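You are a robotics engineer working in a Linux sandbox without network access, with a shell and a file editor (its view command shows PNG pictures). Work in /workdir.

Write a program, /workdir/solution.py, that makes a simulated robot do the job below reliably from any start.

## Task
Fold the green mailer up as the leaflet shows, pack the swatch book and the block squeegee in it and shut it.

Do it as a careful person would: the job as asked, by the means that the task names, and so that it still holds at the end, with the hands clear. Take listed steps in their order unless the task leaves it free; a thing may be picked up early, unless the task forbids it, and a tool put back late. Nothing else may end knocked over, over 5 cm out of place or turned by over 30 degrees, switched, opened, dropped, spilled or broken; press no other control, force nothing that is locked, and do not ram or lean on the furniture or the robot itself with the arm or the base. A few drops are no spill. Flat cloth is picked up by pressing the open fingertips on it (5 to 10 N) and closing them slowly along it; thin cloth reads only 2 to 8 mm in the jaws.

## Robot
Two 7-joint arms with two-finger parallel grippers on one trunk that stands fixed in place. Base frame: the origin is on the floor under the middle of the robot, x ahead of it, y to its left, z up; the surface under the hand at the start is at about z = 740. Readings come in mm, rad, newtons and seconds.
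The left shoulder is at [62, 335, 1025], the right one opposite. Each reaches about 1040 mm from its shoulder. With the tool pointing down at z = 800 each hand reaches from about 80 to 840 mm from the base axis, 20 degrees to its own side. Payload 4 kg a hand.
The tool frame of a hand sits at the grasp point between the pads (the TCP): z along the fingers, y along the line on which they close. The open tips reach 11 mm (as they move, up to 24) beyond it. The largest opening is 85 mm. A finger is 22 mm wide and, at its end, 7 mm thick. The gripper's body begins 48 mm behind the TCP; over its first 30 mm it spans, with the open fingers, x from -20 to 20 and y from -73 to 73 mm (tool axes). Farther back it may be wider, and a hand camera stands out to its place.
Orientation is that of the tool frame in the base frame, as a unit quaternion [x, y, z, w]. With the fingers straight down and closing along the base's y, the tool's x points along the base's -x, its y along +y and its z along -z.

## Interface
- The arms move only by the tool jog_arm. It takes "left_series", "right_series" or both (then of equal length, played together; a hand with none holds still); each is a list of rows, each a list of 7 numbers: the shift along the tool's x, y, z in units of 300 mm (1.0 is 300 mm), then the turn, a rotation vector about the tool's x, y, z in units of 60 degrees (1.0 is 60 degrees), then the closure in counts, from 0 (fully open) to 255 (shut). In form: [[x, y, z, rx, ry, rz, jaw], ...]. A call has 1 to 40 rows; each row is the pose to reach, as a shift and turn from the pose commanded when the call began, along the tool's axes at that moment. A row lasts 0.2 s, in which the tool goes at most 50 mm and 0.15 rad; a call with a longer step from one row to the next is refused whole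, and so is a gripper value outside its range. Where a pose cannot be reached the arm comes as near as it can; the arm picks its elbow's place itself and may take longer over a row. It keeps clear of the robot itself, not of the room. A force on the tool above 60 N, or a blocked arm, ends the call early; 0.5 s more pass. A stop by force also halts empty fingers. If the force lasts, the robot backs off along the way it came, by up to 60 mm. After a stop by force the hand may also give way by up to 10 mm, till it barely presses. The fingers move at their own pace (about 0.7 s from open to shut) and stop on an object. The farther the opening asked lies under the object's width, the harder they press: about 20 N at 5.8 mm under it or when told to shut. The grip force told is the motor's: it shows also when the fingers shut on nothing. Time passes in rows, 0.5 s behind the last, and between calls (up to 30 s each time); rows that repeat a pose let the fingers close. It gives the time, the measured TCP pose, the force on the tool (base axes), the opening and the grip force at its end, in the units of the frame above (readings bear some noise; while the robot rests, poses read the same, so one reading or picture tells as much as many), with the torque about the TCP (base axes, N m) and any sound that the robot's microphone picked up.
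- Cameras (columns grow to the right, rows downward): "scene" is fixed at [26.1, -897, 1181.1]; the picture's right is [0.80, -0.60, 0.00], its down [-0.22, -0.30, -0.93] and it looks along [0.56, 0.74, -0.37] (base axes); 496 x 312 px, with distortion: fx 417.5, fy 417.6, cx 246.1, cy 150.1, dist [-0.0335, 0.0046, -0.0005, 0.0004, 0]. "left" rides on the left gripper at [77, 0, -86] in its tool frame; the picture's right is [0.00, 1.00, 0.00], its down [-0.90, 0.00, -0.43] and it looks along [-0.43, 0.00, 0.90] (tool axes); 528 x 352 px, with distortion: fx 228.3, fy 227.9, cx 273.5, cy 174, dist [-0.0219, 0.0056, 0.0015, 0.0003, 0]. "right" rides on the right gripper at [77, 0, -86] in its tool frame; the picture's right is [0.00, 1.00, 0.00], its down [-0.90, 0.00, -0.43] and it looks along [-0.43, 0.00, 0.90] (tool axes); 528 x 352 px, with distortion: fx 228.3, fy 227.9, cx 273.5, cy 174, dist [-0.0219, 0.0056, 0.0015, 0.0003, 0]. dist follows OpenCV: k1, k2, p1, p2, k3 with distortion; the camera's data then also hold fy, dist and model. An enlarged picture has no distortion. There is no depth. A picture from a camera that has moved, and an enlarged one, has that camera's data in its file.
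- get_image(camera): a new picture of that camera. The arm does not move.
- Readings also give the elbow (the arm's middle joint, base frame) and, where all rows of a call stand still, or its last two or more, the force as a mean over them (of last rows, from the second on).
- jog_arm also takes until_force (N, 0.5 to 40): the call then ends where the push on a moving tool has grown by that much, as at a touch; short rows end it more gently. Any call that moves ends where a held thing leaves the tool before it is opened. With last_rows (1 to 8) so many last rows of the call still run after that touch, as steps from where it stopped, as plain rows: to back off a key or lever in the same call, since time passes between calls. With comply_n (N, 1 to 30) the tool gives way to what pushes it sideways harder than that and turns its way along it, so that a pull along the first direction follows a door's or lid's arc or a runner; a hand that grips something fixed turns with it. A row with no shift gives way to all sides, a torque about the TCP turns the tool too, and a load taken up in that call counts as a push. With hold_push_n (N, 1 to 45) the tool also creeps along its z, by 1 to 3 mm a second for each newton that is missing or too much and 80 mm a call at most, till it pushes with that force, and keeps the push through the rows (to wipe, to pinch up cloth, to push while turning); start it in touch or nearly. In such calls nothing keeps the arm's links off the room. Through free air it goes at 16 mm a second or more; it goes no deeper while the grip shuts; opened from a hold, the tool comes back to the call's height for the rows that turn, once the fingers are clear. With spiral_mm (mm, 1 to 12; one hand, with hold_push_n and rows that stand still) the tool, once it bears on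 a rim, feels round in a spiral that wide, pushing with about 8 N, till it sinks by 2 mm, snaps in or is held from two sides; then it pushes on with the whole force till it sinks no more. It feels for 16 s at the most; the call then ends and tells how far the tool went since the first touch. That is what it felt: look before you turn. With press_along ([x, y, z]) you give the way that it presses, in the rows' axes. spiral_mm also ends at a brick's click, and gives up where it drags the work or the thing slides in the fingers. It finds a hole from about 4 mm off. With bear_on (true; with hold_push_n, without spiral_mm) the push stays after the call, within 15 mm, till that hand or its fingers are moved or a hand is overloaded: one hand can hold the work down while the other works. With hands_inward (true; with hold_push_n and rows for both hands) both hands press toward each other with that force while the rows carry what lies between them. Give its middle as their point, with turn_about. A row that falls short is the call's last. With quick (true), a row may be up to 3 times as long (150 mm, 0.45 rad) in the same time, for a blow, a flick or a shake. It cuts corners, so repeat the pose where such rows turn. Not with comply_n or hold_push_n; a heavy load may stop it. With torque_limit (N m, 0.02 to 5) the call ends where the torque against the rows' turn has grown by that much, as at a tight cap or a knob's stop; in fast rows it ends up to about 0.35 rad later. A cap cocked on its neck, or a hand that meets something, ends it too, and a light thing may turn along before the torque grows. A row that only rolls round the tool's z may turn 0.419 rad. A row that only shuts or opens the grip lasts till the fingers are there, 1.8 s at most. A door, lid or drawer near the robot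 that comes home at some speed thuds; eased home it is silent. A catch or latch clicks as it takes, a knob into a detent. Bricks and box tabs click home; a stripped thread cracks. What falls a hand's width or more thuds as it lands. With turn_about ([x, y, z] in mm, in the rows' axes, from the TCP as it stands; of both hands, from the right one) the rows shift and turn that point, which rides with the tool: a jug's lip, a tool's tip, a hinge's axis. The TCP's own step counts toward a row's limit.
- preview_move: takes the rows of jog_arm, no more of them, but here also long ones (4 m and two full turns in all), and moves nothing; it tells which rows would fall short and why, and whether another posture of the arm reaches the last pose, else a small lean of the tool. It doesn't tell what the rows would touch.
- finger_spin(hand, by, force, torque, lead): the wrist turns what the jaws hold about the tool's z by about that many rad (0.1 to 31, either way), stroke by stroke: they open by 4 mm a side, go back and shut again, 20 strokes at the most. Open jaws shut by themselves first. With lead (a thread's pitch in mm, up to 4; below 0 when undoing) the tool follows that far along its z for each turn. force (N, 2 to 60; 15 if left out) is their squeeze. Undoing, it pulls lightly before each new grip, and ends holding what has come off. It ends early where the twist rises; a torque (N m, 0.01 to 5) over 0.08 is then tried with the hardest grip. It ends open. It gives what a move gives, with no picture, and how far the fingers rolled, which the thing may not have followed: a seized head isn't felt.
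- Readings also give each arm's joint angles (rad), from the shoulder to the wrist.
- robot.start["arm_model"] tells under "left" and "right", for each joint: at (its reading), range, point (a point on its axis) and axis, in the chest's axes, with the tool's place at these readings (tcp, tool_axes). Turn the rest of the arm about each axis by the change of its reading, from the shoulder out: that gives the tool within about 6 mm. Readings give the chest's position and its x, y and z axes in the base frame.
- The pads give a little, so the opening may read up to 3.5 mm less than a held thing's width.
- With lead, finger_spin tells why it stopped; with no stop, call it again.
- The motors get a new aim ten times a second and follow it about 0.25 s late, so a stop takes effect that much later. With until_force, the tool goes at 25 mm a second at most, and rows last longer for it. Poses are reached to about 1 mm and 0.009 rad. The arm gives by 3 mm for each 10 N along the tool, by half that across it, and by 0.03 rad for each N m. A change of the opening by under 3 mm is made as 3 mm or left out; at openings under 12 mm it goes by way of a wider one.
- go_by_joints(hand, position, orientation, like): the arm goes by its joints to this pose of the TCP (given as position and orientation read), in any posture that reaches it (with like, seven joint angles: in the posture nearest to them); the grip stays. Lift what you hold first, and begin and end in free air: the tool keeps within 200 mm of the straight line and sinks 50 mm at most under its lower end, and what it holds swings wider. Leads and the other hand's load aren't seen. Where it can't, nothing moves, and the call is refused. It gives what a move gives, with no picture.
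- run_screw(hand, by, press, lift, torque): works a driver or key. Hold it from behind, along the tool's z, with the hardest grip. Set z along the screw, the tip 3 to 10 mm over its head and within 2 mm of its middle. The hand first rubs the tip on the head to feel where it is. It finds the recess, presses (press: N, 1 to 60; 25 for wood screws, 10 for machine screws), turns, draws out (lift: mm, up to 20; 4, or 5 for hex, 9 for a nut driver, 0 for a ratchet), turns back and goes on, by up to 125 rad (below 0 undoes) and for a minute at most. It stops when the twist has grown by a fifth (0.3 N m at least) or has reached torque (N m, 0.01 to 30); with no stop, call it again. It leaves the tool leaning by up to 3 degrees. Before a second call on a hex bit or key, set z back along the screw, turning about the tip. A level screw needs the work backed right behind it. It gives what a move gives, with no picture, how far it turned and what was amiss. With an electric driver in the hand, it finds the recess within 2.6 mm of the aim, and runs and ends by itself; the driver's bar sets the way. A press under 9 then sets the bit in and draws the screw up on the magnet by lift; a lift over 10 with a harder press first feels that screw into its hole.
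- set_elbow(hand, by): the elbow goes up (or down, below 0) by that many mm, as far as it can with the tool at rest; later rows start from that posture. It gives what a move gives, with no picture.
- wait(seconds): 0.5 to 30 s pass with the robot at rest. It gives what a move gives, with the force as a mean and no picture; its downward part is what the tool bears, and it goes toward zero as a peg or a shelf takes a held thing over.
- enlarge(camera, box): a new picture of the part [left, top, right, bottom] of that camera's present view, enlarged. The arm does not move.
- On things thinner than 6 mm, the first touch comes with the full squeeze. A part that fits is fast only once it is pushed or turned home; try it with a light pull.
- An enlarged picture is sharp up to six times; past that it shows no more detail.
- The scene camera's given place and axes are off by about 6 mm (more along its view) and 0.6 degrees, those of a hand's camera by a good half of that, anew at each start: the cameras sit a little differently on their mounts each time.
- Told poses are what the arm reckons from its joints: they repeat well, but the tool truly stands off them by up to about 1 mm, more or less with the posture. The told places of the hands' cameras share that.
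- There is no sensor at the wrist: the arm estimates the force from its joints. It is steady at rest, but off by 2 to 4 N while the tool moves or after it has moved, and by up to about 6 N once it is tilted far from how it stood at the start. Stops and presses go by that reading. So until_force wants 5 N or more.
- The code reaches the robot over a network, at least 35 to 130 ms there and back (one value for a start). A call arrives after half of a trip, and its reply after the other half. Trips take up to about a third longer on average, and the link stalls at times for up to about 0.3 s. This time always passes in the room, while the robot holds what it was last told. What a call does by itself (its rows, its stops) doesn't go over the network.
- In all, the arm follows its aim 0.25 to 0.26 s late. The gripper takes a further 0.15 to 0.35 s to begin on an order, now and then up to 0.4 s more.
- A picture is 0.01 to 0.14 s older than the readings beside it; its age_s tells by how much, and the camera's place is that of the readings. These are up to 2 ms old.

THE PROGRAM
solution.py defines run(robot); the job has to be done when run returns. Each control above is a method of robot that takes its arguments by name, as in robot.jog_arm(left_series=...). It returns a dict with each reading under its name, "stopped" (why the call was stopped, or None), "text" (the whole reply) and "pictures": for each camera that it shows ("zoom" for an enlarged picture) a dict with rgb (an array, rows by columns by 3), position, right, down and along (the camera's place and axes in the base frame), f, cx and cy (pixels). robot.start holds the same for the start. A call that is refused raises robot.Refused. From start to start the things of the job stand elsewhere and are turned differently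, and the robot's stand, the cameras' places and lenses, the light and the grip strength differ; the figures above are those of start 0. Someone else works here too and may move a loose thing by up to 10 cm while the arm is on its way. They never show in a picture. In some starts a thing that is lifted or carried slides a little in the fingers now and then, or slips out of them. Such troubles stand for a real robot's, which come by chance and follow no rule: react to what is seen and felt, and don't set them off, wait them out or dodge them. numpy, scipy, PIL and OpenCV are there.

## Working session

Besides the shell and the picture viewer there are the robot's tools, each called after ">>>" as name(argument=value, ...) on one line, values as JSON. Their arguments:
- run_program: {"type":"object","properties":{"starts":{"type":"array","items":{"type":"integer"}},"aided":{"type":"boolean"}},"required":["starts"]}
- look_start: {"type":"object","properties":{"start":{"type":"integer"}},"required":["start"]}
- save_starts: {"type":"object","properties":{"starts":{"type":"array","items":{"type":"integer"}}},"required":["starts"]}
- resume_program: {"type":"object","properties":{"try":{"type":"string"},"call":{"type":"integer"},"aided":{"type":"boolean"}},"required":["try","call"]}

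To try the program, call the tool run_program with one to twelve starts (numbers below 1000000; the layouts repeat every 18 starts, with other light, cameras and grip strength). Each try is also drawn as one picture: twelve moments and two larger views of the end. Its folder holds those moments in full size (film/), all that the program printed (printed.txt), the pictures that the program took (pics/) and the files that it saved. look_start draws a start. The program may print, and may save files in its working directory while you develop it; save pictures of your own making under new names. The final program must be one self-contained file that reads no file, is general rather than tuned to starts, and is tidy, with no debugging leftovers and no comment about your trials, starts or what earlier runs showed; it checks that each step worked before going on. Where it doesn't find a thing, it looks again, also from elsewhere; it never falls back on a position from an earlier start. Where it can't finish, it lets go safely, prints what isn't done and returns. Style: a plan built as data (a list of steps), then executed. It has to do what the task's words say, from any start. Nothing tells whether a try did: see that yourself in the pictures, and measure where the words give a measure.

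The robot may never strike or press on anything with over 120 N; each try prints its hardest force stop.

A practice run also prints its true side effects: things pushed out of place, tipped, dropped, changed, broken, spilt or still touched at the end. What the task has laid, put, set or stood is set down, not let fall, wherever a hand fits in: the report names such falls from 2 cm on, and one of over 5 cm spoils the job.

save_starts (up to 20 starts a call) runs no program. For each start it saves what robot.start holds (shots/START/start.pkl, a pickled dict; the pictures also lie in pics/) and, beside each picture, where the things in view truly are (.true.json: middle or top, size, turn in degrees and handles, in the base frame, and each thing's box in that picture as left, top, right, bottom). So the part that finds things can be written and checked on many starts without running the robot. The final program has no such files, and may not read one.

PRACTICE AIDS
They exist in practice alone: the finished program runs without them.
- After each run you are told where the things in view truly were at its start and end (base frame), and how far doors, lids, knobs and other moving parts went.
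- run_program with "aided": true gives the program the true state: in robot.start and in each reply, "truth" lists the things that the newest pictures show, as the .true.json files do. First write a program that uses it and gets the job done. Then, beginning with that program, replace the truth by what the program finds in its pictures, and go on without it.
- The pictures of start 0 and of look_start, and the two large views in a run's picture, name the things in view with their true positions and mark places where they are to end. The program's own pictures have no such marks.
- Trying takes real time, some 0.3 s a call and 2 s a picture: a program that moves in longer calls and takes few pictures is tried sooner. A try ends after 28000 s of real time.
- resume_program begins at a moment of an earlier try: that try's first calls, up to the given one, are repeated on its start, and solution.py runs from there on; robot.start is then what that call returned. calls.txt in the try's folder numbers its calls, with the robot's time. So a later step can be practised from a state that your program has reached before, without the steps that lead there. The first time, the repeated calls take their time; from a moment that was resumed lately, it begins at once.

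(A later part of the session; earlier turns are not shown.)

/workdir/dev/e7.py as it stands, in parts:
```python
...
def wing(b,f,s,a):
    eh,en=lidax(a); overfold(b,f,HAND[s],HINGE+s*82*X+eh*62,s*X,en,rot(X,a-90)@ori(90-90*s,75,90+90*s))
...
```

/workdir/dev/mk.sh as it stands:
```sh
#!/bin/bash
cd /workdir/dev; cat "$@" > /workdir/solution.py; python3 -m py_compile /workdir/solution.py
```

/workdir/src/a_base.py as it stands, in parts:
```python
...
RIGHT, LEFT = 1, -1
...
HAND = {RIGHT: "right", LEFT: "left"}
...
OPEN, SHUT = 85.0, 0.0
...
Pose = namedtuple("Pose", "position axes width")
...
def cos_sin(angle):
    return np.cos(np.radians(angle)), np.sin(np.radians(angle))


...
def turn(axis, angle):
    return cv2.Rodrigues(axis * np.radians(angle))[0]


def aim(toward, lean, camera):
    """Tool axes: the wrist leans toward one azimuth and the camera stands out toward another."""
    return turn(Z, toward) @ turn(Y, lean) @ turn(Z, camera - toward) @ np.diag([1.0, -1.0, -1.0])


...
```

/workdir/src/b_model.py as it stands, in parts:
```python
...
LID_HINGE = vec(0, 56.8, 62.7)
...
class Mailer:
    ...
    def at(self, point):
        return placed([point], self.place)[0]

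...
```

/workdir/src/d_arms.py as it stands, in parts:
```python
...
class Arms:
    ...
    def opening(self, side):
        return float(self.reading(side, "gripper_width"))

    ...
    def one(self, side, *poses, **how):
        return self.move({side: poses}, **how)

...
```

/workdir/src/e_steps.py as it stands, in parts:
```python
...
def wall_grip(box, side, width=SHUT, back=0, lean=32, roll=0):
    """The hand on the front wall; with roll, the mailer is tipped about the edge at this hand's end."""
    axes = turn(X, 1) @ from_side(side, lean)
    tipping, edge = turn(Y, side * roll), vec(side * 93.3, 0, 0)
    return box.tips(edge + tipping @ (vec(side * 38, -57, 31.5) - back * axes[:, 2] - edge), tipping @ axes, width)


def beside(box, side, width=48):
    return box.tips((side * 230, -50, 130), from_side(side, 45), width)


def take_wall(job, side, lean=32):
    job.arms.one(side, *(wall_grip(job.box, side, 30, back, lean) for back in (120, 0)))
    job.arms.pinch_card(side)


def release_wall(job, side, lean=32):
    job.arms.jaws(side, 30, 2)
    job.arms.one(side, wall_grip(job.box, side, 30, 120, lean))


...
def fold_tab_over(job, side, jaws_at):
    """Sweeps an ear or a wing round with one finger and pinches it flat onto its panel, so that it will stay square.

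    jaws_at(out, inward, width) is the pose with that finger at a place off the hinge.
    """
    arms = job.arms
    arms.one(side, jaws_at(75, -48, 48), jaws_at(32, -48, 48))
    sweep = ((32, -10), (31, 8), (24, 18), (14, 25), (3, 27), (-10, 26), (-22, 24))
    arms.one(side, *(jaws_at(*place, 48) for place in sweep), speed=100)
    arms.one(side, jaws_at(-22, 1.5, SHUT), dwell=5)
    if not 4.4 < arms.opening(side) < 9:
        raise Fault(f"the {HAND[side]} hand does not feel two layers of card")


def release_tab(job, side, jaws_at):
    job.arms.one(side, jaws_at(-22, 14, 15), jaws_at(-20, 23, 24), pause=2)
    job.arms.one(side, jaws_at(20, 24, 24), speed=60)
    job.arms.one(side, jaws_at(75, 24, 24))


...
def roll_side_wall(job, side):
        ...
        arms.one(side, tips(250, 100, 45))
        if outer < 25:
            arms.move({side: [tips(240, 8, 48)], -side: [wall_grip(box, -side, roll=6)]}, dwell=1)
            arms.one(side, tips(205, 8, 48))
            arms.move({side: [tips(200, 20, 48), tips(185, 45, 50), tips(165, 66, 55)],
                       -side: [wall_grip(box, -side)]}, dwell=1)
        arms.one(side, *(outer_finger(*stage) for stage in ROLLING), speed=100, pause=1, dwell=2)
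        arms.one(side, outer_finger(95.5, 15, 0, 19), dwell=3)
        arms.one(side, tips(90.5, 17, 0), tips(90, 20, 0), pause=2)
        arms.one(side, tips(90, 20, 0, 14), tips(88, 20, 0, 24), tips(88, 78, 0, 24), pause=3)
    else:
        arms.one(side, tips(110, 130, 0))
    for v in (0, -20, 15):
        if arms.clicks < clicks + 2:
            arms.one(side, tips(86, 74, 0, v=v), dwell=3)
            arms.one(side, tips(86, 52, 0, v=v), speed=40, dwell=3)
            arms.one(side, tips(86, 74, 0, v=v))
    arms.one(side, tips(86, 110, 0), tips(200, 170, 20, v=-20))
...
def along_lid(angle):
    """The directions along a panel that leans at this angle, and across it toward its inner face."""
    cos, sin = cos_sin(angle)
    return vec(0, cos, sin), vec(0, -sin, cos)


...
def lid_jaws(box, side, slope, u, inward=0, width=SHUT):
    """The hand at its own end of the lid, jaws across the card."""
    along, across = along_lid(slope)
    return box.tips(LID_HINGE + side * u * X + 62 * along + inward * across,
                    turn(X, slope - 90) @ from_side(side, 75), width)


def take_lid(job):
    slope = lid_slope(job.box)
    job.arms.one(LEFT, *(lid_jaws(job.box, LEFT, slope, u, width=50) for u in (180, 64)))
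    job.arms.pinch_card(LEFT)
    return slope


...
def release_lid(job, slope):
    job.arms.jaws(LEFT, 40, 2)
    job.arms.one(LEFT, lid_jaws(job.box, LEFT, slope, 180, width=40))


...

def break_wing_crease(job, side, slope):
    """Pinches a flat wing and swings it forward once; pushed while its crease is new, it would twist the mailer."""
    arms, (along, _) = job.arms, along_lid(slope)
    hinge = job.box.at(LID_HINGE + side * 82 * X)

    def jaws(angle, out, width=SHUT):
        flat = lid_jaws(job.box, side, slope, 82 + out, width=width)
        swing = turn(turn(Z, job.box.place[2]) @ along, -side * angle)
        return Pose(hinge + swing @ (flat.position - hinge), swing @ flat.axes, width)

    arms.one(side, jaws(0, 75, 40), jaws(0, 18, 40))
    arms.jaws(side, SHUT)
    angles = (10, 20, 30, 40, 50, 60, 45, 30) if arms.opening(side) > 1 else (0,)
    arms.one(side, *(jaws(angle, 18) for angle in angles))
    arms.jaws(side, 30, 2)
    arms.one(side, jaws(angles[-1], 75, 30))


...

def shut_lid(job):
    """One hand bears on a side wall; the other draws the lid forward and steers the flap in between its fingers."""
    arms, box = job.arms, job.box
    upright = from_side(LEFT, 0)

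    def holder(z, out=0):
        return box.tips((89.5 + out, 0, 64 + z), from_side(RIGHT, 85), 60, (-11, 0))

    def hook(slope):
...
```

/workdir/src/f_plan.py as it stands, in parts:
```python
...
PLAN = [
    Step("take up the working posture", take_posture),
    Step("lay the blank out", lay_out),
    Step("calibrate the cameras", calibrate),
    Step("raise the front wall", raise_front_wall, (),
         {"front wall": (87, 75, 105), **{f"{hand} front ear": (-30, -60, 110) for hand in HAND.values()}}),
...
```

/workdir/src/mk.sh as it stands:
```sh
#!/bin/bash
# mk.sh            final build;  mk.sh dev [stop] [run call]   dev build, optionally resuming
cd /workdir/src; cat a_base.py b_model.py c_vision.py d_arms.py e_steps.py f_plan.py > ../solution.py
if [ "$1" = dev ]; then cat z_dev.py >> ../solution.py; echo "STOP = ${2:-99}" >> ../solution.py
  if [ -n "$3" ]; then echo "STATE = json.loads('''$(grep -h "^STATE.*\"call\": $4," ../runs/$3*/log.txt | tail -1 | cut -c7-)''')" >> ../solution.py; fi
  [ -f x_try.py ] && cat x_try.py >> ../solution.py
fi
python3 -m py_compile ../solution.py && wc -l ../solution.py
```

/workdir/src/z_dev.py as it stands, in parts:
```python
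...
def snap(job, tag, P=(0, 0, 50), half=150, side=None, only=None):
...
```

>>> resume_program(try="047_start0", call=148, aided=true)

```text
start 0: the program ran to its end; ended at 366 s after 67 calls; force stops 0; side effects: none; picture: runs/048_start0/film.png
truly, at the start (base frame, mm): green mailer middle [499.0, -228.0, 741.0], turned -9.0 degrees; swatch book middle [506.0, 265.0, 749.0], turned -53.0 degrees; green mailer inside top [499.0, -224.0, 743.0], turned -9.0 degrees; block squeegee middle [504.0, -495.0, 748.0], turned -44.0 degrees; green mailer tuck flap middle [538.0, 23.0, 741.0], turned to -0.0 degrees (shut 90.0, open 0.0); green mailer left lid wing middle [422.0, -41.0, 741.0], turned to 0.0 degrees (shut 90.0, open 0.0); green mailer lid middle [525.0, -57.0, 741.0], turned to -0.0 degrees (shut 90.0, open 0.0); green mailer front wall middle [486.0, -314.0, 741.0], turned to 0.0 degrees (shut 90.0, open 0.0); green mailer left back ear middle [398.0, -126.0, 741.0], turned to 0.0 degrees (shut 90.0, open 0.0); green mailer right front ear middle [599.0, -330.0, 741.0], turned to -0.0 degrees (shut 90.0, open 0.0); green mailer back wall middle [512.0, -142.0, 741.0], turned to -0.0 degrees (shut 90.0, open 0.0); green mailer right lid wing middle [629.0, -73.0, 741.0], turned to 0.0 degrees (shut 90.0, open 0.0); green mailer left front ear middle [372.0, -295.0, 741.0], turned to -0.0 degrees (shut 90.0, open 0.0); green mailer right outer wall middle [621.0, -247.0, 741.0], turned to -0.0 degrees (shut 90.0, open 0.0); green mailer right wall top middle [655.0, -252.0, 741.0], turned to 0.0 degrees (shut 90.0, open 0.0); green mailer right back ear middle [626.0, -161.0, 741.0], turned to 0.0 degrees (shut 90.0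, open 0.0)
truly, at the end (base frame, mm): green mailer middle [475.0, 0.0, 741.0], turned -91.0 degrees; swatch book middle [504.0, 385.0, 749.0], turned -179.0 degrees; green mailer inside top [479.0, 0.0, 743.0], turned -91.0 degrees; block squeegee middle [504.0, -495.0, 748.0], turned -44.0 degrees; green mailer right lid wing middle [532.0, -106.0, 858.0], turned to 0.1 degrees (shut 90.0, open 0.0); green mailer left lid wing middle [536.0, 103.0, 858.0], turned to 0.1 degrees (shut 90.0, open 0.0); green mailer right wall top middle [473.0, -91.0, 802.0], turned to 93.0 degrees (shut 90.0, open 0.0); green mailer left wall top middle [477.0, 90.0, 802.0], turned to 93.7 degrees (shut 90.0, open 0.0); green mailer right outer wall middle [473.0, -94.0, 772.0], turned to 89.6 degrees (shut 90.0, open 0.0); green mailer left outer wall middle [477.0, 93.0, 772.0], turned to 89.6 degrees (shut 90.0, open 0.0); green mailer right back ear middle [505.0, -91.0, 771.0], turned to 89.5 degrees (shut 90.0, open 0.0); green mailer right inner wall middle [473.0, -87.0, 772.0], turned to 86.3 degrees (shut 90.0, open 0.0); green mailer right front ear middle [441.0, -90.0, 771.0], turned to 89.5 degrees (shut 90.0, open 0.0); green mailer left front ear middle [445.0, 90.0, 771.0], turned to 89.5 degrees (shut 90.0, open 0.0); green mailer left inner wall middle [477.0, 86.0, 772.0], turned to 85.6 degrees (shut 90.0, open 0.0); green mailer left back ear middle [509.0, 89.0, 771.0], turned to 89.5 degrees (shut 90.0, open 0.0)
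truly, parts that move: green mailer tuck flap turns from 90 (shut) to 0 (open) degrees: -0 at the start, -21.4 to 63.9 on the way, -0.4 at the end; green mailer left lid wing turns from 90 (shut) to 0 (open) degrees: 0 at the start, 0 to 0.3 on the way, 0.1 at the end; green mailer lid turns from 90 (shut) to 0 (open) degrees: -0 at the start, -15.2 to 5.9 on the way, -1.1 at the end; green mailer front wall turns from 90 (shut) to 0 (open) degrees: 0 at the start, 0 to 156.9 on the way, 89.2 at the end; green mailer left back ear turns from 90 (shut) to 0 (open) degrees: 0 at the start, -76.3 to 172 on the way, 89.5 at the end; green mailer right front ear turns from 90 (shut) to 0 (open) degrees: -0 at the start, -64 to 172 on the way, 89.5 at the end; green mailer back wall turns from 90 (shut) to 0 (open) degrees: -0 at the start, -0.1 to 162 on the way, 89.2 at the end; green mailer right lid wing turns from 90 (shut) to 0 (open) degrees: 0 at the start, 0 to 0.2 on the way, 0.1 at the end
7 -0.   3.4] w40.7 bw=86 fw=89 rbe=91 rfe=91 riw=9 row=88 rwt=98 [476.0, 1.0] -90.0 
161 (96, 38, 25, 42) F[-0.1 -0.2  2.5] e[-0.5  0.1  0.3] w43.2 bw=86 fw=89 rbe=91 rfe=91 riw=7 row=90 rwt=94 [476.0, 0.0] -91.0 
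163 (95.5, 36, 0, 42) F[ 0.  -0.8  2.4] e[-1.  -0.1  1. ] w43.2 bw=86 fw=89 rbe=91 rfe=91 riw=25 row=90 rwt=99 [476.0, 0.0] -91.0 
165 (95.5, 22, 0, 30) F[-2.3  0.5 -0.2] e[-0.6 -0.6 -0.2] w30.4 bw=86 fw=89 rbe=90 rfe=90 riw=52 row=90 rwt=99 [476.0, -1.0] -91.0 
167 (95.5, 15, 0, 25) F[-1.6  1.   2.2] e[-0.8  0.6  0.9] w26.5 bw=86 fw=89 rbe=90 rfe=90 riw=61 row=90 rwt=98 [476.0, -1.0] -91.0 
169 19 F[-2.4 -0.6  5. ] e[-1.5  0.2  1.3] w23.9 bw=86 fw=89 rbe=89 rfe=89 riw=68 row=89 rwt=94 [476.0, -1.0] -91.0 
171 shut F[0.7 0.  0.5] e[ 0.1  0.5 -0.8] w9.2 bw=86 fw=89 rbe=90 rfe=90 riw=109 row=90 rwt=71 [476.0, 0.0] -91.0 
    24 roll_test  heard: click, click
173 released F[-2.5  1.1  0. ] e[-0.5 -0.2 -0.4] w24.4 bw=88 fw=89 rbe=90 rfe=90 riw=99 row=90 rwt=80 [476.0, 0.0] -91.0 
176 pressed F[ 3.3 -2.1 20.3] e[-1.   0.3 10.2] w0.0 bw=88 fw=89 rbe=90 rfe=90 riw=86 row=90 rwt=94 [476.0, 0.0] -91.0 
190 (96, 45, 62, 40) F[-4.7 -1.8  4.1] e[0.  0.4 2. ] w40.0 bw=88 fw=89 lbe=91 lfe=92 liw=12 low=90 lwt=25 [475.0, -2.0] -92.0 
192 (96, 20, 62, 40) F[-1.3 -2.   9.2] e[0.9 0.2 4.2] w40.7 bw=88 fw=89 lbe=91 lfe=92 liw=9 low=87 lwt=96 [475.0, -1.0] -92.0 
194 (96, 38, 25, 42) F[-4.1 -1.8  2.5] e[-0.4 -0.5  0.6] w42.8 bw=88 fw=89 lbe=91 lfe=91 liw=7 low=90 lwt=95 [475.0, -1.0] -91.0 
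196 (95.5, 36, 0, 42) F[-0.7 -0.8  4.4] e[ 0.8 -0.2  2. ] w42.8 bw=88 fw=89 lbe=90 lfe=90 liw=26 low=90 lwt=100 [475.0, -1.0] -91.0 
198 (95.5, 22, 0, 30) F[1.4 0.4 3.2] e[0.5 0.1 0.9] w30.4 bw=88 fw=89 lbe=90 lfe=90 liw=53 low=90 lwt=100 [475.0, 0.0] -91.0 
200 (95.5, 15, 0, 25) F[1.7 0.5 5.7] e[ 1.6 -0.2  1.8] w25.5 bw=88 fw=89 lbe=90 lfe=90 liw=61 low=90 lwt=99 [475.0, 0.0] -91.0 
202 19 F[3.2 0.3 5.3] e[ 2.9 -0.2  1.8] w23.7 bw=88 fw=89 lbe=89 lfe=89 liw=70 low=89 lwt=93 [475.0, 0.0] -91.0 
204 shut F[ 3.1 -0.7  0.7] e[ 0.5 -0.1 -0.3] w9.2 bw=88 fw=89 lbe=90 lfe=90 liw=109 low=90 lwt=71 [475.0, 0.0] -91.0 
    57 roll_test  heard: click, click
206 released F[-2.5 -0.4 -0.1] e[ 0.4 -0.4  0.3] w23.7 bw=88 fw=89 lbe=90 lfe=90 liw=99 low=90 lwt=80 [475.0, -1.0] -91.0 
209 pressed F[-5.8 -6.2 22.8] e[ 1.9 -0.5 10.9] w0.0 bw=88 fw=89 lbe=90 lfe=90 liw=86 low=90 lwt=94 [475.0, -1.0] -91.0 
[215] 366s 8 test F24 [474.9  -0.2 -91.2] e[-0.1 -0.2 -0.2] n293 m[0.025, 0.291, 0.024] 
DONE
```

```bash
cd /workdir/src; python3 - <<'E'
s=open('e_steps.py').read()
old="""        arms.one(side, tips(90.5, 17, 0), tips(90, 20, 0), pause=2)
"""
new="""        for _ in range(5):  # the tabs may stick on the base; each new squeeze takes them farther
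            arms.one(side, tips(90.5, 17, 0), tips(90, 20, 0), pause=2)
            if arms.opening(side) < 11.5:
                break
            arms.one(side, outer_finger(97.5, 14, 0, arms.opening(side) + 7), dwell=3)
"""
assert old in s
s=s.replace(old,new)
open('e_steps.py','w').write(s)
E
cp x_try.py ../dev/x_roll.py
cat > x_try.py <<'E'
def test(job):
    arms, box, side = job.arms, job.box, RIGHT
    def tips(u, z, lean, width=SHUT, v=0):
        return box.tips((side * u, v, z), aim(90 - 90 * side, lean, -90), width)
    def outer_finger(u, z, lean, width):
        cos, sin = cos_sin(lean)
        return tips(u - width / 2 * cos, z + width / 2 * sin, lean, width)
    h = HAND[side][0]
    arms.pose = {RIGHT: tips(90, 20, 0), LEFT: wall_grip(box, LEFT)}
    S = lambda tag: snap(job, tag, (side * 90, 0, 40), 90, side, f'{h}ow {h}wt {h}iw bw fw {h}fe {h}be')
    S('jam')
    for _ in range(5):
        if arms.opening(side) < 11.5: break
        arms.one(side, outer_finger(97.5, 14, 0, arms.opening(side) + 7), dwell=3); S('open')
        arms.one(side, tips(90.5, 17, 0), tips(90, 20, 0), pause=2); S('shut')
    arms.one(side, tips(90, 20, 0, 14), tips(88, 20, 0, 24), tips(88, 78, 0, 24), pause=3); S('released')
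    arms.one(side, tips(86, 74, 0), dwell=3)
    arms.one(side, tips(86, 52, 0), speed=40, dwell=3); S('pressed')
    arms.one(side, tips(86, 110, 0), tips(200, 170, 20, v=-20))
    release_wall(job, -side)
PLAN[8] = PLAN[8]._replace(action=test, arguments=())
E
./mk.sh dev 99 047_start0 148
```

```text
1310 ../solution.py
```

>>> resume_program(try="047_start0", call=158, aided=true)

```text
start 0: the program ran to its end; ended at 571 s after 143 calls; force stops 0; side effects: none; picture: runs/049_start0/film.png
truly, at the start (base frame, mm): green mailer middle [499.0, -228.0, 741.0], turned -9.0 degrees; swatch book middle [506.0, 265.0, 749.0], turned -53.0 degrees; green mailer inside top [499.0, -224.0, 743.0], turned -9.0 degrees; block squeegee middle [504.0, -495.0, 748.0], turned -44.0 degrees; green mailer tuck flap middle [538.0, 23.0, 741.0], turned to -0.0 degrees (shut 90.0, open 0.0); green mailer left lid wing middle [422.0, -41.0, 741.0], turned to 0.0 degrees (shut 90.0, open 0.0); green mailer lid middle [525.0, -57.0, 741.0], turned to -0.0 degrees (shut 90.0, open 0.0); green mailer front wall middle [486.0, -314.0, 741.0], turned to 0.0 degrees (shut 90.0, open 0.0); green mailer left back ear middle [398.0, -126.0, 741.0], turned to 0.0 degrees (shut 90.0, open 0.0); green mailer right front ear middle [599.0, -330.0, 741.0], turned to -0.0 degrees (shut 90.0, open 0.0); green mailer back wall middle [512.0, -142.0, 741.0], turned to -0.0 degrees (shut 90.0, open 0.0); green mailer right lid wing middle [629.0, -73.0, 741.0], turned to 0.0 degrees (shut 90.0, open 0.0); green mailer left front ear middle [372.0, -295.0, 741.0], turned to -0.0 degrees (shut 90.0, open 0.0); green mailer right outer wall middle [621.0, -247.0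, 741.0], turned to -0.0 degrees (shut 90.0, open 0.0); green mailer right wall top middle [655.0, -252.0, 741.0], turned to 0.0 degrees (shut 90.0, open 0.0); green mailer right back ear middle [626.0, -161.0, 741.0], turned to 0.0 degrees (shut 90.0, open 0.0)
truly, at the end (base frame, mm): green mailer middle [479.0, -11.0, 741.0], turned -92.0 degrees; green mailer right wall top middle [476.0, -101.0, 802.0], turned to 92.4 degrees (shut 90.0, open 0.0); green mailer left wall top middle [481.0, 79.0, 802.0], turned to 92.1 degrees (shut 90.0, open 0.0); green mailer right outer wall middle [476.0, -104.0, 772.0], turned to 89.6 degrees (shut 90.0, open 0.0); green mailer right inner wall middle [476.0, -97.0, 772.0], turned to 86.9 degrees (shut 90.0, open 0.0); green mailer right front ear middle [444.0, -100.0, 771.0], turned to 89.5 degrees (shut 90.0, open 0.0); green mailer right lid wing middle [477.0, -88.0, 778.0], turned to 103.2 degrees (shut 90.0, open 0.0); green mailer left outer wall middle [481.0, 83.0, 772.0], turned to 89.6 degrees (shut 90.0, open 0.0); green mailer left front ear middle [449.0, 80.0, 771.0], turned to 89.5 degrees (shut 90.0, open 0.0); green mailer left inner wall middle [481.0, 76.0, 772.0], turned to 87.2 degrees (shut 90.0, open 0.0); green mailer left lid wing middle [482.0, 69.0, 778.0], turned to 94.9 degrees (shut 90.0, open 0.0); green mailer left back ear middle [512.0, 78.0, 770.0], turned to 89.5 degrees (shut 90.0, open 0.0); green mailer lid middle [479.0, -11.0, 800.0], turned to 91.5 degrees (shut 90.0, open 0.0); green mailer back wall middle [535.0, -12.0, 772.0], turned to 90.9 degrees (shut 90.0, open 0.0); green mailer front wall middle [422.0, -9.0, 772.0], turned to 89.4 degrees (shut 90.0, open 0.0)
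truly, parts that move: green mailer tuck flap turns from 90 (shut) to 0 (open) degrees: -0 at the start, -0.4 to 125 on the way, 88.1 at the end; green mailer left lid wing turns from 90 (shut) to 0 (open) degrees: 0 at the start, -3 to 172 on the way, 94.9 at the end; green mailer lid turns from 90 (shut) to 0 (open) degrees: -0 at the start, -73.6 to 91.5 on the way, 91.5 at the end; green mailer front wall turns from 90 (shut) to 0 (open) degrees: 0 at the start, 0 to 89.5 on the way, 89.4 at the end; green mailer left back ear turns from 90 (shut) to 0 (open) degrees: 0 at the start, 0 to 90.7 on the way, 89.5 at the end; green mailer right front ear turns from 90 (shut) to 0 (open) degrees: -0 at the start, -0 to 91.2 on the way, 89.5 at the end; green mailer back wall turns from 90 (shut) to 0 (open) degrees: -0 at the start, -0 to 91.3 on the way, 90.9 at the end; green mailer right lid wing turns from 90 (shut) to 0 (open) degrees: 0 at the start, 0 to 172 on the way, 103.2 at the end
150 jam F[-1.9  0.1  0.3] e[-1.8  1.2 -0.4] w17.9 bw=86 fw=89 rbe=89 rfe=89 riw=90 row=89 rwt=79 [475.0, -2.0] -91.0 
152 open F[ 0.5 -0.6  1.5] e[ 0.1  1.5 -1. ] w25.3 bw=86 fw=89 rbe=89 rfe=89 riw=81 row=89 rwt=84 [476.0, -1.0] -91.0 
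154 shut F[ 0.4  1.  -1.4] e[ 0.7  1.9 -1.2] w9.2 bw=86 fw=89 rbe=90 rfe=90 riw=110 row=90 rwt=70 [476.0, -1.0] -91.0 
156 released F[-0.9  1.3 -0.6] e[ 0.4  1.  -0.2] w24.4 bw=86 fw=89 rbe=90 rfe=90 riw=100 row=90 rwt=80 [476.0, -1.0] -91.0 
    10 test  heard: click, click
159 pressed F[ 3.4 -1.8 19.2] e[-0.8  1.5 10.3] w0.0 bw=87 fw=89 rbe=90 rfe=90 riw=86 row=90 rwt=94 [476.0, -1.0] -91.0 
[165] 321s 8 test F20 [475.    0.6 -90.6] e[-1.   1.6  0.4] n275 m[0.021]  row=92/90 rwt=90/93 riw=90/86
    30 roll_side_wall  heard: click, click
[185] 362s 9 roll_side_wall F29 [476.8  -0.7 -90.5] e[-1.2  0.3  0.5] n314 m[0.017]  low=89/90 lwt=87/93 liw=90/86
[198] 386s 10 open_lid F5 [478.6  -0.9 -90.8] e[-0.4  0.1 -0.8] n350 m[0.027]  bw=88/90 l=-35/-37
[214] 416s 11 pack F5 [478.2  -0.1 -90.9] e[ 0.2 -0.1  0.1] n340 m[0.03] 
[230] 445s 12 pack F3 [478.4  -0.2 -90.8] e[ 0.4 -0.2  0.2] n352 m[0.045] 
[242] 477s 13 fold_flap F6 [479.   -1.4 -91.3] e[-0.   0.6 -0.3] n302 m[0.061]  l=-12/-18 f=60/67
[277] 539s 14 fold_wings F7 [477.3  -9.6 -91.3] e[-0.7  0.4 -0.3] n306 m[0.064]  l=-14/-17 rw=101/104 lw=103/95
    134 shut_lid stopped in row 24 (left hand): the held thing left the tool; the commanded 
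[291] 570s 15 shut_lid F19 [477.7 -10.2 -91.8] e[-1.3  0.8  0.2] n385 m[0.015]  l=90/92 f=88/88
DONE
```

```bash
cd /workdir; grep -v STATE runs/049_start0/log.txt | awk '($1>=95 && $1<=130)' | sed 's/ q\[[^]]*\]//g' | cut -c1-200
cd src; python3 - <<'E'
s=open('e_steps.py').read()
old=s[s.index("def break_wing_crease("):s.index("def shut_lid(job):")]
new='''def swing_wing(job, side, slope, start, far, end):
    """Pinches a wing, if it stands at the first angle, swings it to the second and lets go at the third."""
    arms, (along, _) = job.arms, along_lid(slope)
    hinge = job.box.at(LID_HINGE + side * 82 * X)

    def jaws(angle, out=18, width=SHUT):
        flat = lid_jaws(job.box, side, slope, 82 + out, width=width)
        swing = turn(turn(Z, job.box.place[2]) @ along, -side * angle)
        return Pose(hinge + swing @ (flat.position - hinge), swing @ flat.axes, width)

    arms.one(side, *(jaws(start * share, 75, 40) for share in (0, 0.5, 1)), jaws(start, width=40))
    arms.jaws(side, SHUT)
    angles = [*np.linspace(start, far, 9), *np.linspace(far, end, 5)] if arms.opening(side) > 1 else [start]
    arms.one(side, *map(jaws, angles))
    arms.jaws(side, 30, 2)
    arms.one(side, jaws(angles[-1], 75, 30))


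def fold_wings(job):
    """The lid gives way unless it is held: each hand holds it while the other folds its wing."""
    def jaws_of(side):
        return lambda out, inward, width: lid_jaws(job.box, side, slope, 82 + out, inward - width / 2, width)

    def fold(side):
        swing_wing(job, side, slope, 0, 60, 30)  # pushed while its crease is new, it would twist the whole mailer
        fold_tab_over(job, side, jaws_of(side))

    slope = take_lid(job)
    fold(RIGHT)
    release_lid(job, slope)
    fold(LEFT)
    release_tab(job, LEFT, jaws_of(LEFT))
    job.arms.one(LEFT, beside(job.box, LEFT))
    take_wall(job, LEFT)
    release_tab(job, RIGHT, jaws_of(RIGHT))
    swing_wing(job, RIGHT, slope, 98, 50, 85)  # the long pinch has set this one past square
    release_wall(job, LEFT)


'''
s=s.replace(old,new)
open('e_steps.py','w').write(s)
E
rm x_try.py; cat t_mock.py; grep STATE ../runs/049_start0/log.txt | cut -c1-50; tail -3 ../runs/049_start0/calls.txt
```

```text
95 take_lid t=480.4 l [554.   82.2 867. ] F[-1.2  3.   0.7] w49.9 | r [ 476.2 -244.   946.3] F[ 1.8 -0.1 -1.7] w84.9
96 jaws t=483.1 l [554.1  82.7 867.4] F[-1.3  3.5  0.3] w2.8 | r [ 476.2 -243.9  946.3] F[ 1.8 -0.1 -1.8] w84.9
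97 break_wing_crease t=484.9 l [553.6  82.1 867.4] F[-1.8  2.3  0.4] w2.8 | r [ 551.  -124.5  868.4] F[ 0.3 -2.2  0.4] w39.6
98 jaws t=486.8 l [553.8  82.3 867.5] F[-1.3  2.4  1. ] w3.2 | r [ 550.3 -124.3  869.4] F[-2.4 -0.5  3.8] w3.2
99 break_wing_crease t=491.1 l [553.6  82.1 867.5] F[-0.6  3.9  0.2] w2.8 | r [ 530.8 -120.2  874. ] F[-0.8 -2.1  2.3] w3.2
100 jaws t=492.8 l [553.7  81.9 867.5] F[-1.4  2.3  0.3] w2.8 | r [ 531.2 -120.6  874.1] F[-1.5 -0.4 -0.3] w29.9
101 break_wing_crease t=493.8 l [553.8  82.1 867.5] F[-0.9  2.6  0.1] w2.8 | r [ 502.  -168.4  880.5] F[-0.7 -0.4 -0.3] w29.9
102 fold_tab_over t=496.0 l [553.8  81.9 867.5] F[-0.9  1.8  0.2] w2.8 | r [ 620.8 -138.8  850.8] F[-0.7 -0.7 -0.6] w48.1
103 fold_tab_over t=498.1 l [554.4  83.1 867.4] F[-0.8  3.8  0.6] w2.8 | r [551.  -83.5 868.8] F[-2.4 -3.6  1.6] w48.3
104 fold_tab_over t=499.9 l [554.1  81.6 867.5] F[0.5 0.6 0.9] w3.2 | r [550.2 -85.5 869. ] F[-2.9 -0.3  0.6] w6.9
105 jaws t=501.7 l [554.2  81.6 867.5] F[-0.8  1.6  0.8] w40.0 | r [551.  -86.1 869.3] F[ 1.2 -1.   2.2] w6.9
106 release_lid t=502.8 l [556.8 199.4 867.6] F[-0.7  0.   0. ] w40.0 | r [550.9 -86.  869.3] F[ 1.  -0.9  2.1] w6.9
107 break_wing_crease t=504.1 l [554.8 119.3 867.5] F[-0.2  4.1  1.1] w40.0 | r [550.7 -86.1 869.2] F[ 0.5 -0.3  2.1] w6.9
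108 jaws t=506.3 l [555.3 119.8 867.3] F[0.8 3.3 1. ] w3.2 | r [550.1 -85.9 869.6] F[-2.6 -0.6  2.2] w6.9
109 break_wing_crease t=510.4 l [534.9 115.5 872.7] F[-2.7  0.2  2.4] w3.2 | r [550.5 -85.5 869.3] F[-1.5  1.4 -0.3] w6.9
110 jaws t=512.2 l [535.  115.5 872.6] F[-2.6  2.   2.5] w29.9 | r [551.  -86.4 869.4] F[-0.2 -1.2 -1. ] w6.9
111 break_wing_crease t=513.2 l [508.7 165.9 880.2] F[-2.   2.7 -0.3] w29.9 | r [550.9 -86.2 869.4] F[ 0.3 -1.6 -0.9] w6.9
112 fold_tab_over t=515.3 l [625.2 131.4 849.5] F[-2.2  2.7  0.5] w48.1 | r [550.8 -86.1 869.4] F[ 0.1 -1.7 -0.3] w6.9
113 fold_tab_over t=517.5 l [554.2  79.1 867.1] F[-2.4  6.7  0.3] w48.1 | r [551.3 -87.  869.4] F[ 0.6 -3.8  0.1] w6.9
114 fold_tab_over t=519.3 l [553.6  81.3 867.7] F[0.1 2.  0.8] w5.3 | r [550.  -86.  869.3] F[-2.2 -2.4 -0.4] w6.9
115 fold_wings t=520.4 l [552.7  81.2 867.5] F[-0.8  1.9  1.7] w5.3 | r [546.1 -86.3 870.5] F[-0.4 -2.1 -0.9] w15.2
116 release_tab t=522.2 l [543.4  83.6 871. ] F[0.6 2.8 0.5] w24.4 | r [546.2 -86.1 870.4] F[ 0.3 -1.2 -1.5] w15.6
117 release_tab t=523.6 l [543.5 123.2 870.7] F[-1.6  0.9 -0.1] w24.4 | r [546.1 -86.2 870.4] F[ 0.  -1.7 -1.7] w15.6
118 release_tab t=524.5 l [544.2 178.4 871.1] F[0.  1.3 0.9] w24.4 | r [546.1 -86.1 870.4] F[ 0.1 -1.7 -1.6] w15.6
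119 fold_wings t=526.3 l [433.2 245.7 884.2] F[0.2 0.1 0.6] w48.3 | r [545.8 -86.3 870.3] F[-1.  -0.9 -2.7] w15.6
120 take_wall t=528.3 l [422.   50.2 790.5] F[-1.7  1.5  3.1] w30.4 | r [545.8 -86.3 870.4] F[-1.4 -1.4 -2.6] w15.6
121 jaws t=530.3 l [422.4  51.7 790.8] F[-2.1  2.5  2.6] w3.2 | r [545.9 -86.5 870.4] F[-1.2 -2.4 -2.3] w15.6
122 release_tab t=532.0 l [422.7  51.5 790.9] F[-1.4  2.3  3. ] w3.2 | r [541.6 -87.8 872. ] F[-1.9 -1.4 -2.1] w24.8
123 release_tab t=533.4 l [422.2  51.2 790.9] F[-0.9  1.1  3. ] w2.8 | r [ 539.8 -128.2  872. ] F[-0.7 -0.5  0.2] w24.4
124 release_tab t=534.4 l [422.2  51.2 790.9] F[-1.6  2.3  2.9] w2.8 | r [ 537.9 -183.3  872. ] F[ 0.6 -0.7 -0.3] w24.4
125 jaws t=536.1 l [422.2  51.2 790.9] F[-0.9  1.8  2.9] w29.9 | r [ 538.3 -182.8  871.9] F[ 0.8 -0.6 -0.5] w24.4
126 release_wall t=537.3 l [422.4 114.3 892.7] F[ 0.   1.2 -0.5] w29.9 | r [ 538.4 -182.6  872.3] F[-1.4 -0.4  0.1] w24.4
127 views_from t=538.8 l [474.5 244.7 945.7] F[-2.4  2.5  0.8] w85.1 | r [ 475.8 -243.7  946.3] F[-0.8  1.   0.9] w85.1
130 shut_lid t=542.5 l [541.1  -0.7 971.6] F[-0.9  1.4  1.1] w85.1 | r [ 476.2 -116.7  828.1] F[-1.  -1.8  0.5] w60.0
import sys,traceback; sys.path.insert(0,'../dev')
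import model as m
exec(''.join(open(f).read() for f in ('a_base.py','b_model.py','c_vision.py','d_arms.py','e_steps.py','f_plan.py')))
np.set_printoptions(precision=1,suppress=True,linewidth=200)
XM=float(sys.argv[1]); REC=[]
class Mock:
    Refused=KeyError
    def __init__(s):
        s.P={'left':Pose(vec(500,200,1020),aim(0,0,180),85),'right':Pose(vec(500,-200,1020),aim(0,0,180),85)}; s.grip=3; s.start=s.rep()
    def rep(s,text=''):
        r={'stopped':None,'text':text}
        for h,p in s.P.items(): r[h+'_position']=p.position; r[h+'_orientation']=Rotation.from_matrix(p.axes).as_quat(); r[h+'_gripper_width']=max(p.width,s.grip)
        return r
    def go_by_joints(s,hand,position,orientation,like): s.P[hand]=Pose(vec(*position),Rotation.from_quat(orientation).as_matrix(),85); return s.rep()
    def jog_arm(s,left_series=None,right_series=None,**k):
        st=[f for f in traceback.extract_stack() if f.name not in('move','one','both','play','jog_arm','jaws','pinch_card')]; P0=dict(s.P)
        for i in range(len(left_series or right_series)):
            for h,ser in (('left',left_series),('right',right_series)):
                if ser:
                    r=vec(*ser[i]); p=Pose(P0[h].position+P0[h].axes@r[:3]*300,P0[h].axes@Rotation.from_rotvec(r[3:6]*np.radians(60)).as_matrix(),85*(1-r[6]/255))
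                    assert np.linalg.norm(p.position-s.P[h].position)<50 and np.linalg.norm(turn_between(p,s.P[h]))<.15
                    s.P[h]=p
            REC.append((CUR,f'{st[-1].name}:{st[-1].lineno}',dict(s.P),job.box))
        return s.rep('heard: click, click' if st[-1].name=='roll_side_wall' and 'speed=40' in LINES[st[-1].lineno-1] else '')
LINES=''.join(open(f).read() for f in ('a_base.py','b_model.py','c_vision.py','d_arms.py','e_steps.py','f_plan.py')).split('\n')
Job.views=lambda s,sides=SIDES:[]
def look(s,e): s.stand_by(); s.box=s.box.bent(e)
Job.look=look
find_item=lambda v,item,around,*a: vec(*around)
rb=Mock(); job=Job(rb); job.middle=XM; job.box=Mailer((XM,-45,0)); job.places={BOOK.name:vec(600,360,0),SQUEEGEE.name:vec(600,-360,0)}
for CUR,st in enumerate(PLAN):
    rb.grip=st.arguments[0].width if st.action is pack else 3
    if st.action is lay_out:
        job.overview(); job.box=Mailer((XM+40,-200,112)); slide_blank(job,np.array([(XM+40,-200),(XM,-200),(XM,0),(XM,0)])); job.box=Mailer((XM,-45,-112)); slide_blank(job,np.array([(XM,0)]*4)); job.box=Mailer((XM,-45,0)); job.overview()
    elif st.action is calibrate: job.views_from(140,230,0,camera=180,ahead=-30); job.views_from(170,300,25); job.views_from(140,230,0,camera=0,ahead=30); job.stand_by()
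    else:
        a=attempt(job,st)
        if a: print(st.name,a)
print(len(REC),'rows')
q={h:np.array(POSTURE) for h in HAND.values()}; last={}; out={}; low=[]
K={'fw':'front wall','bw':'back wall','l':'lid','tf':'flap'}
for c,h in (('r','right'),('l','left')): K.update({c+'fe':h+' front ear',c+'be':h+' back ear',c+'lw':h+' wing',c+'ow':h+' outer wall',c+'wt':h+' wall top',c+'iw':h+' inner wall'})
for n,(cur,tag,P,box) in enumerate(REC):
    o=out.setdefault((cur,tag),{})
    for h,p in P.items():
        if h in last and np.allclose(last[h].position,p.position) and np.allclose(last[h].axes,p.axes): continue
        q[h],e,_=m.ik(h,p.position,p.axes,q[h],it=40 if h not in last else 10); last[h]=p; lim=np.array(m.AM[h]['range']); mg=np.minimum(q[h]-lim[:,0],lim[:,1]-q[h])
        if e>1.5 or mg.min()<.12: o[h[0]+'ik']=f'{e:.0f}/j{mg.argmin()+1}:{mg.min():.2f}'
        G=m.cloud((p.position,p.axes,255*(1-p.width/85)))
        if cur>2 and PLAN[cur].action is not pack: low.append(G[G[:,2]<TABLE+26][::7])
        if len(sys.argv)>2 and any(t in tag for t in('views_from','check_packed','carry','pick_up')):
            Mz=turn(Z,box.place[2]); c=m.clear((Mz.T@(p.position-box.at((0,0,0))),Mz.T@p.axes,255*(1-p.width/85)),{k:box.bent({k:v[0] for k,v in (PLAN[cur].folds or {}).items()}).angle(v) for k,v in K.items()},15)
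            if c: o['box']=min(o.get('box',(99,)),min((v,k) for k,v in c.items()))
    if n%3==0:
        d=m.hh(*[(p.position,p.axes,255*(1-p.width/85)) for p in P.values()]) if np.linalg.norm(P['left'].position-P['right'].position)<330 else 99
        if d<35: o['hh']=min(o.get('hh',99),round(d))
for k,o in out.items():
    if o: print(k,o)
G=np.vstack(low)-vec(XM,0,TABLE); G=G[np.hypot(G[:,0],G[:,1])>275]
for z in (17,21,26):
    g=G[G[:,2]<z]; print(z,len(g),g.min(0) if len(g) else '',g.max(0) if len(g) else '')
for z in (19,24): print(z,[(x,int(abs(G[(G[:,2]<z)&(abs(G[:,0]-x)<=10)][:,1]).max(initial=0))) for x in range(-200,201,20)])
STATE {"step": 8, "call": 165, "ok": true, "place"
STATE {"step": 9, "call": 185, "ok": true, "place"
STATE {"step": 10, "call": 198, "ok": true, "place
STATE {"step": 11, "call": 214, "ok": true, "place
STATE {"step": 12, "call": 230, "ok": true, "place
STATE {"step": 13, "call": 242, "ok": true, "place
STATE {"step": 14, "call": 277, "ok": true, "place
STATE {"step": 15, "call": 291, "ok": true, "place
299 570.5 s jog_arm
300 570.6 s get_image
301 570.6 s get_image
```

```bash
cd /workdir/src; python3 - <<'E'
s=open('t_mock.py').read()
s=s.replace("r[h+'_gripper_width']=max(p.width,s.grip)","r[h+'_gripper_width']=max(p.width,s.grip); r[h+'_wrist_force']=[0,0,0]")
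s=s.replace("rb.grip=st.arguments[0].width if st.action is pack else 3","rb.grip=st.arguments[0].width if st.action is pack else 5")
open('t_mock.py','w').write(s)
s=open('e_steps.py').read()
s=s.replace("if not 4.4 < arms.opening(side) < 9:","if not 4 < arms.opening(side) < 9:")
open('e_steps.py','w').write(s)
E
time python3 t_mock.py 475 2>&1 | head -30
cat > x_try.py <<'E'
def traced(name):
    f = globals()[name]
    def g(job, *a):
        r = f(job, *a); snap(job, name, (0, 60, 100), 160, None, 'l lw rw llw rlw'); return r
    globals()[name] = g
for n in ('take_lid', 'swing_wing', 'fold_tab_over', 'release_lid', 'release_tab'): traced(n)
E
./mk.sh dev 99 049_start0 242
```

```text
1698 rows
(4, 'lift_edge:791') {'hh': 18}
(14, 'swing_wing:1070') {'rik': '0/j4:0.02', 'hh': 19}
(14, 'swing_wing:1073') {'rik': '0/j4:0.08', 'lik': '0/j4:0.06'}
(14, 'swing_wing:1075') {'rik': '0/j4:0.02'}
(14, 'views_from:534') {'rik': '0/j4:0.05'}
(15, 'shut_lid:1128') {'rik': '0/j7:0.12'}
17 69 [-137.6 -296.    14.5] [137.6 296.   17. ]
21 351 [-141.  -347.1   14.5] [141.  347.1  20.9]
26 788 [-141.  -348.8   14.5] [141.  348.8  25.9]
19 [(-200, 0), (-180, 0), (-160, 0), (-140, 295), (-120, 295), (-100, 0), (-80, 0), (-60, 294), (-40, 294), (-20, 320), (0, 329), (20, 326), (40, 294), (60, 296), (80, 295), (100, 295), (120, 295), (140, 295), (160, 0), (180, 0), (200, 0)]
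24 [(-200, 0), (-180, 0), (-160, 0), (-140, 309), (-120, 309), (-100, 266), (-80, 266), (-60, 308), (-40, 308), (-20, 346), (0, 348), (20, 341), (40, 308), (60, 310), (80, 309), (100, 309), (120, 309), (140, 309), (160, 0), (180, 0), (200, 0)]
1297 ../solution.py
real	0m10.305s
user	0m10.289s
sys	0m0.106s
```

>>> resume_program(try="049_start0", call=252, aided=true)

```text
start 0: the program ran to its end; ended at 739 s after 259 calls; force stops 0; side effects: none; picture: runs/050_start0/film.png
truly, at the start (base frame, mm): green mailer middle [499.0, -228.0, 741.0], turned -9.0 degrees; swatch book middle [506.0, 265.0, 749.0], turned -53.0 degrees; green mailer inside top [499.0, -224.0, 743.0], turned -9.0 degrees; block squeegee middle [504.0, -495.0, 748.0], turned -44.0 degrees; green mailer tuck flap middle [538.0, 23.0, 741.0], turned to -0.0 degrees (shut 90.0, open 0.0); green mailer left lid wing middle [422.0, -41.0, 741.0], turned to 0.0 degrees (shut 90.0, open 0.0); green mailer lid middle [525.0, -57.0, 741.0], turned to -0.0 degrees (shut 90.0, open 0.0); green mailer front wall middle [486.0, -314.0, 741.0], turned to 0.0 degrees (shut 90.0, open 0.0); green mailer left back ear middle [398.0, -126.0, 741.0], turned to 0.0 degrees (shut 90.0, open 0.0); green mailer right front ear middle [599.0, -330.0, 741.0], turned to -0.0 degrees (shut 90.0, open 0.0); green mailer back wall middle [512.0, -142.0, 741.0], turned to -0.0 degrees (shut 90.0, open 0.0); green mailer right lid wing middle [629.0, -73.0, 741.0], turned to 0.0 degrees (shut 90.0, open 0.0); green mailer left front ear middle [372.0, -295.0, 741.0], turned to -0.0 degrees (shut 90.0, open 0.0); green mailer right outer wall middle [621.0, -247.0, 741.0], turned to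 -0.0 degrees (shut 90.0, open 0.0); green mailer right wall top middle [655.0, -252.0, 741.0], turned to 0.0 degrees (shut 90.0, open 0.0); green mailer right back ear middle [626.0, -161.0, 741.0], turned to 0.0 degrees (shut 90.0, open 0.0)
truly, at the end (base frame, mm): green mailer middle [478.0, -6.0, 741.0], turned -92.0 degrees; block squeegee middle [474.0, -3.0, 769.0], turned -92.0 degrees; green mailer right wall top middle [475.0, -96.0, 802.0], turned to 92.3 degrees (shut 90.0, open 0.0); green mailer left wall top middle [481.0, 84.0, 802.0], turned to 92.2 degrees (shut 90.0, open 0.0); green mailer right outer wall middle [475.0, -100.0, 772.0], turned to 89.6 degrees (shut 90.0, open 0.0); green mailer left outer wall middle [481.0, 87.0, 772.0], turned to 89.6 degrees (shut 90.0, open 0.0); green mailer right lid wing middle [476.0, -89.0, 778.0], turned to 89.0 degrees (shut 90.0, open 0.0); green mailer right inner wall middle [475.0, -92.0, 772.0], turned to 87.1 degrees (shut 90.0, open 0.0); green mailer left lid wing middle [481.0, 75.0, 778.0], turned to 91.2 degrees (shut 90.0, open 0.0); green mailer left inner wall middle [480.0, 80.0, 772.0], turned to 87.1 degrees (shut 90.0, open 0.0); green mailer left back ear middle [512.0, 83.0, 770.0], turned to 89.5 degrees (shut 90.0, open 0.0); green mailer lid middle [478.0, -6.0, 800.0], turned to 91.5 degrees (shut 90.0, open 0.0); green mailer back wall middle [534.0, -8.0, 772.0], turned to 90.9 degrees (shut 90.0, open 0.0); green mailer tuck flap middle [424.0, -4.0, 771.0], turned to 88.1 degrees (shut 90.0, open 0.0); green mailer front wall middle [421.0, -4.0, 772.0], turned to 89.4 degrees (shut 90.0, open 0.0)
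truly, parts that move: green mailer tuck flap turns from 90 (shut) to 0 (open) degrees: -0 at the start, -0.4 to 125 on the way, 88.1 at the end; green mailer left lid wing turns from 90 (shut) to 0 (open) degrees: 0 at the start, -3 to 172 on the way, 91.2 at the end; green mailer lid turns from 90 (shut) to 0 (open) degrees: -0 at the start, -73.6 to 91.5 on the way, 91.5 at the end; green mailer front wall turns from 90 (shut) to 0 (open) degrees: 0 at the start, 0 to 89.5 on the way, 89.4 at the end; green mailer left back ear turns from 90 (shut) to 0 (open) degrees: 0 at the start, 0 to 90.7 on the way, 89.5 at the end; green mailer right front ear turns from 90 (shut) to 0 (open) degrees: -0 at the start, -0 to 90 on the way, 89.5 at the end; green mailer back wall turns from 90 (shut) to 0 (open) degrees: -0 at the start, -0 to 91.3 on the way, 90.9 at the end; green mailer right lid wing turns from 90 (shut) to 0 (open) degrees: 0 at the start, -0.1 to 172 on the way, 89 at the end
14 rad)
    230 views_from  right hand out of reach, approached as far as the arm can: row 1 (row 1: joint 4 at its end (1 is at the shoulder); short by 23.0 mm and 0.122 rad)
    231 views_from  right hand out of reach, approached as far as the arm can: row 1 (row 1: joint 4 at its end (1 is at the shoulder); short by 22.0 mm and 0.122 rad)
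    232 views_from  right hand out of reach, approached as far as the arm can: row 1 (row 1: joint 4 at its end (1 is at the shoulder); short by 22.0 mm and 0.122 rad)
    233 views_from  right hand out of reach, approached as far as the arm can: row 1 (row 1: joint 4 at its end (1 is at the shoulder); short by 22.0 mm and 0.105 rad)
    234 views_from  right hand out of reach, approached as far as the arm can: row 1 (row 1: joint 4 at its end (1 is at the shoulder); short by 20.0 mm and 0.105 rad)
    235 views_from  right hand out of reach, approached as far as the arm can: row 1 (row 1: joint 4 at its end (1 is at the shoulder); short by 19.0 mm and 0.105 rad)
    236 views_from  right hand out of reach, approached as far as the arm can: row 1 (row 1: joint 4 at its end (1 is at the shoulder); short by 19.0 mm and 0.087 rad)
    237 views_from  right hand out of reach, approached as far as the arm can: row 1 (row 1: joint 4 at its end (1 is at the shoulder); short by 18.0 mm and 0.087 rad)
    238 views_from  right hand out of reach, approached as far as the arm can: row 1 (row 1: joint 4 at its end (1 is at the shoulder); short by 17.0 mm and 0.07 rad)
    239 views_from  right hand out of reach, approached as far as the arm can: row 1 (row 1: joint 4 at its end (1 is at the shoulder); short by 17.0 mm and 0.07 rad)
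    240 views_from  right hand out of reach, approached as far as the arm can: row 1 (row 1: joint 4 at its end (1 is at the shoulder); short by 16.0 mm and 0.07 rad)
    241 views_from  right hand out of reach, approached as far as the arm can: row 1 (row 1: joint 4 at its end (1 is at the shoulder); short by 15.0 mm and 0.052 rad)
    242 views_from  right hand out of reach, approached as far as the arm can: row 1 (row 1: joint 4 at its end (1 is at the shoulder); short by 29.0 mm and 0.122 rad)
[487] 706s 14 fold_wings F6 [477.1  -5.2 -91.6] e[0.1 0.8 0.4] n294 m[0.069]  l=-16/-18 rw=84/87 lw=104/91
    250 shut_lid stopped in row 24 (left hand): the held thing left the tool; the commanded 
[501] 738s 15 shut_lid F20 [477.   -5.4 -92. ] e[-1.   0.6  0. ] n366 m[0.018]  l=91/92 f=88/88 lw=104/91
DONE
```

```bash
cd /workdir; grep -v "out of reach" runs/050_start0/printed.txt | cut -c1-200; grep -c "out of reach" runs/050_start0/printed.txt; grep "out of reach" runs/050_start0/printed.txt | head -5 | cut -c1-220; grep "out of reach" runs/050_start0/printed.txt | awk '{print $2}' | uniq -c
```

```text
246 take_lid l=-15 [478.0, -5.0] -92.0 
252 swing_wing l=-15 rlw=26 [479.0, -6.0] -92.0 
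256 fold_tab_over l=-15 rlw=172 [479.0, -8.0] -91.0 
259 release_lid l=-16 rlw=172 [480.0, -8.0] -91.0 
265 swing_wing llw=26 l=-16 rlw=172 [480.0, -7.0] -92.0 
269 fold_tab_over llw=172 l=-16 rlw=172 [479.0, -7.0] -91.0 1
273 release_tab llw=91 l=-16 rlw=172 [480.0, -7.0] -92.0 
280 release_tab llw=91 l=-17 rlw=104 [477.0, -7.0] -92.0 
384 swing_wing llw=91 l=-18 rlw=87 [477.0, -6.0] -92.0 
[487] 706s 14 fold_wings F6 [477.1  -5.2 -91.6] e[0.1 0.8 0.4] n294 m[0.069]  l=-16/-18 rw=84/87 lw=104/91
    250 shut_lid stopped in row 24 (left hand): the held thing left the tool; the commanded 
[501] 738s 15 shut_lid F20 [477.   -5.4 -92. ] e[-1.   0.6  0. ] n366 m[0.018]  l=91/92 f=88/88 lw=104/91
DONE
196
    39 swing_wing  right hand out of reach, approached as far as the arm can: row 8 (row 8: joint 4 at its end (1 is at the shoulder); short by 7.0 mm and 0.07 rad)
    40 swing_wing  right hand out of reach, approached as far as the arm can: row 1 (row 1: joint 4 at its end (1 is at the shoulder); short by 8.0 mm and 0.087 rad)
    41 swing_wing  right hand out of reach, approached as far as the arm can: row 1 (row 1: joint 4 at its end (1 is at the shoulder); short by 8.0 mm and 0.087 rad)
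    42 swing_wing  right hand out of reach, approached as far as the arm can: row 1 (row 1: joint 4 at its end (1 is at the shoulder); short by 8.0 mm and 0.087 rad)
    43 swing_wing  right hand out of reach, approached as far as the arm can: row 1 (row 1: joint 4 at its end (1 is at the shoulder); short by 9.0 mm and 0.087 rad)
     98 swing_wing
     98 views_from
```

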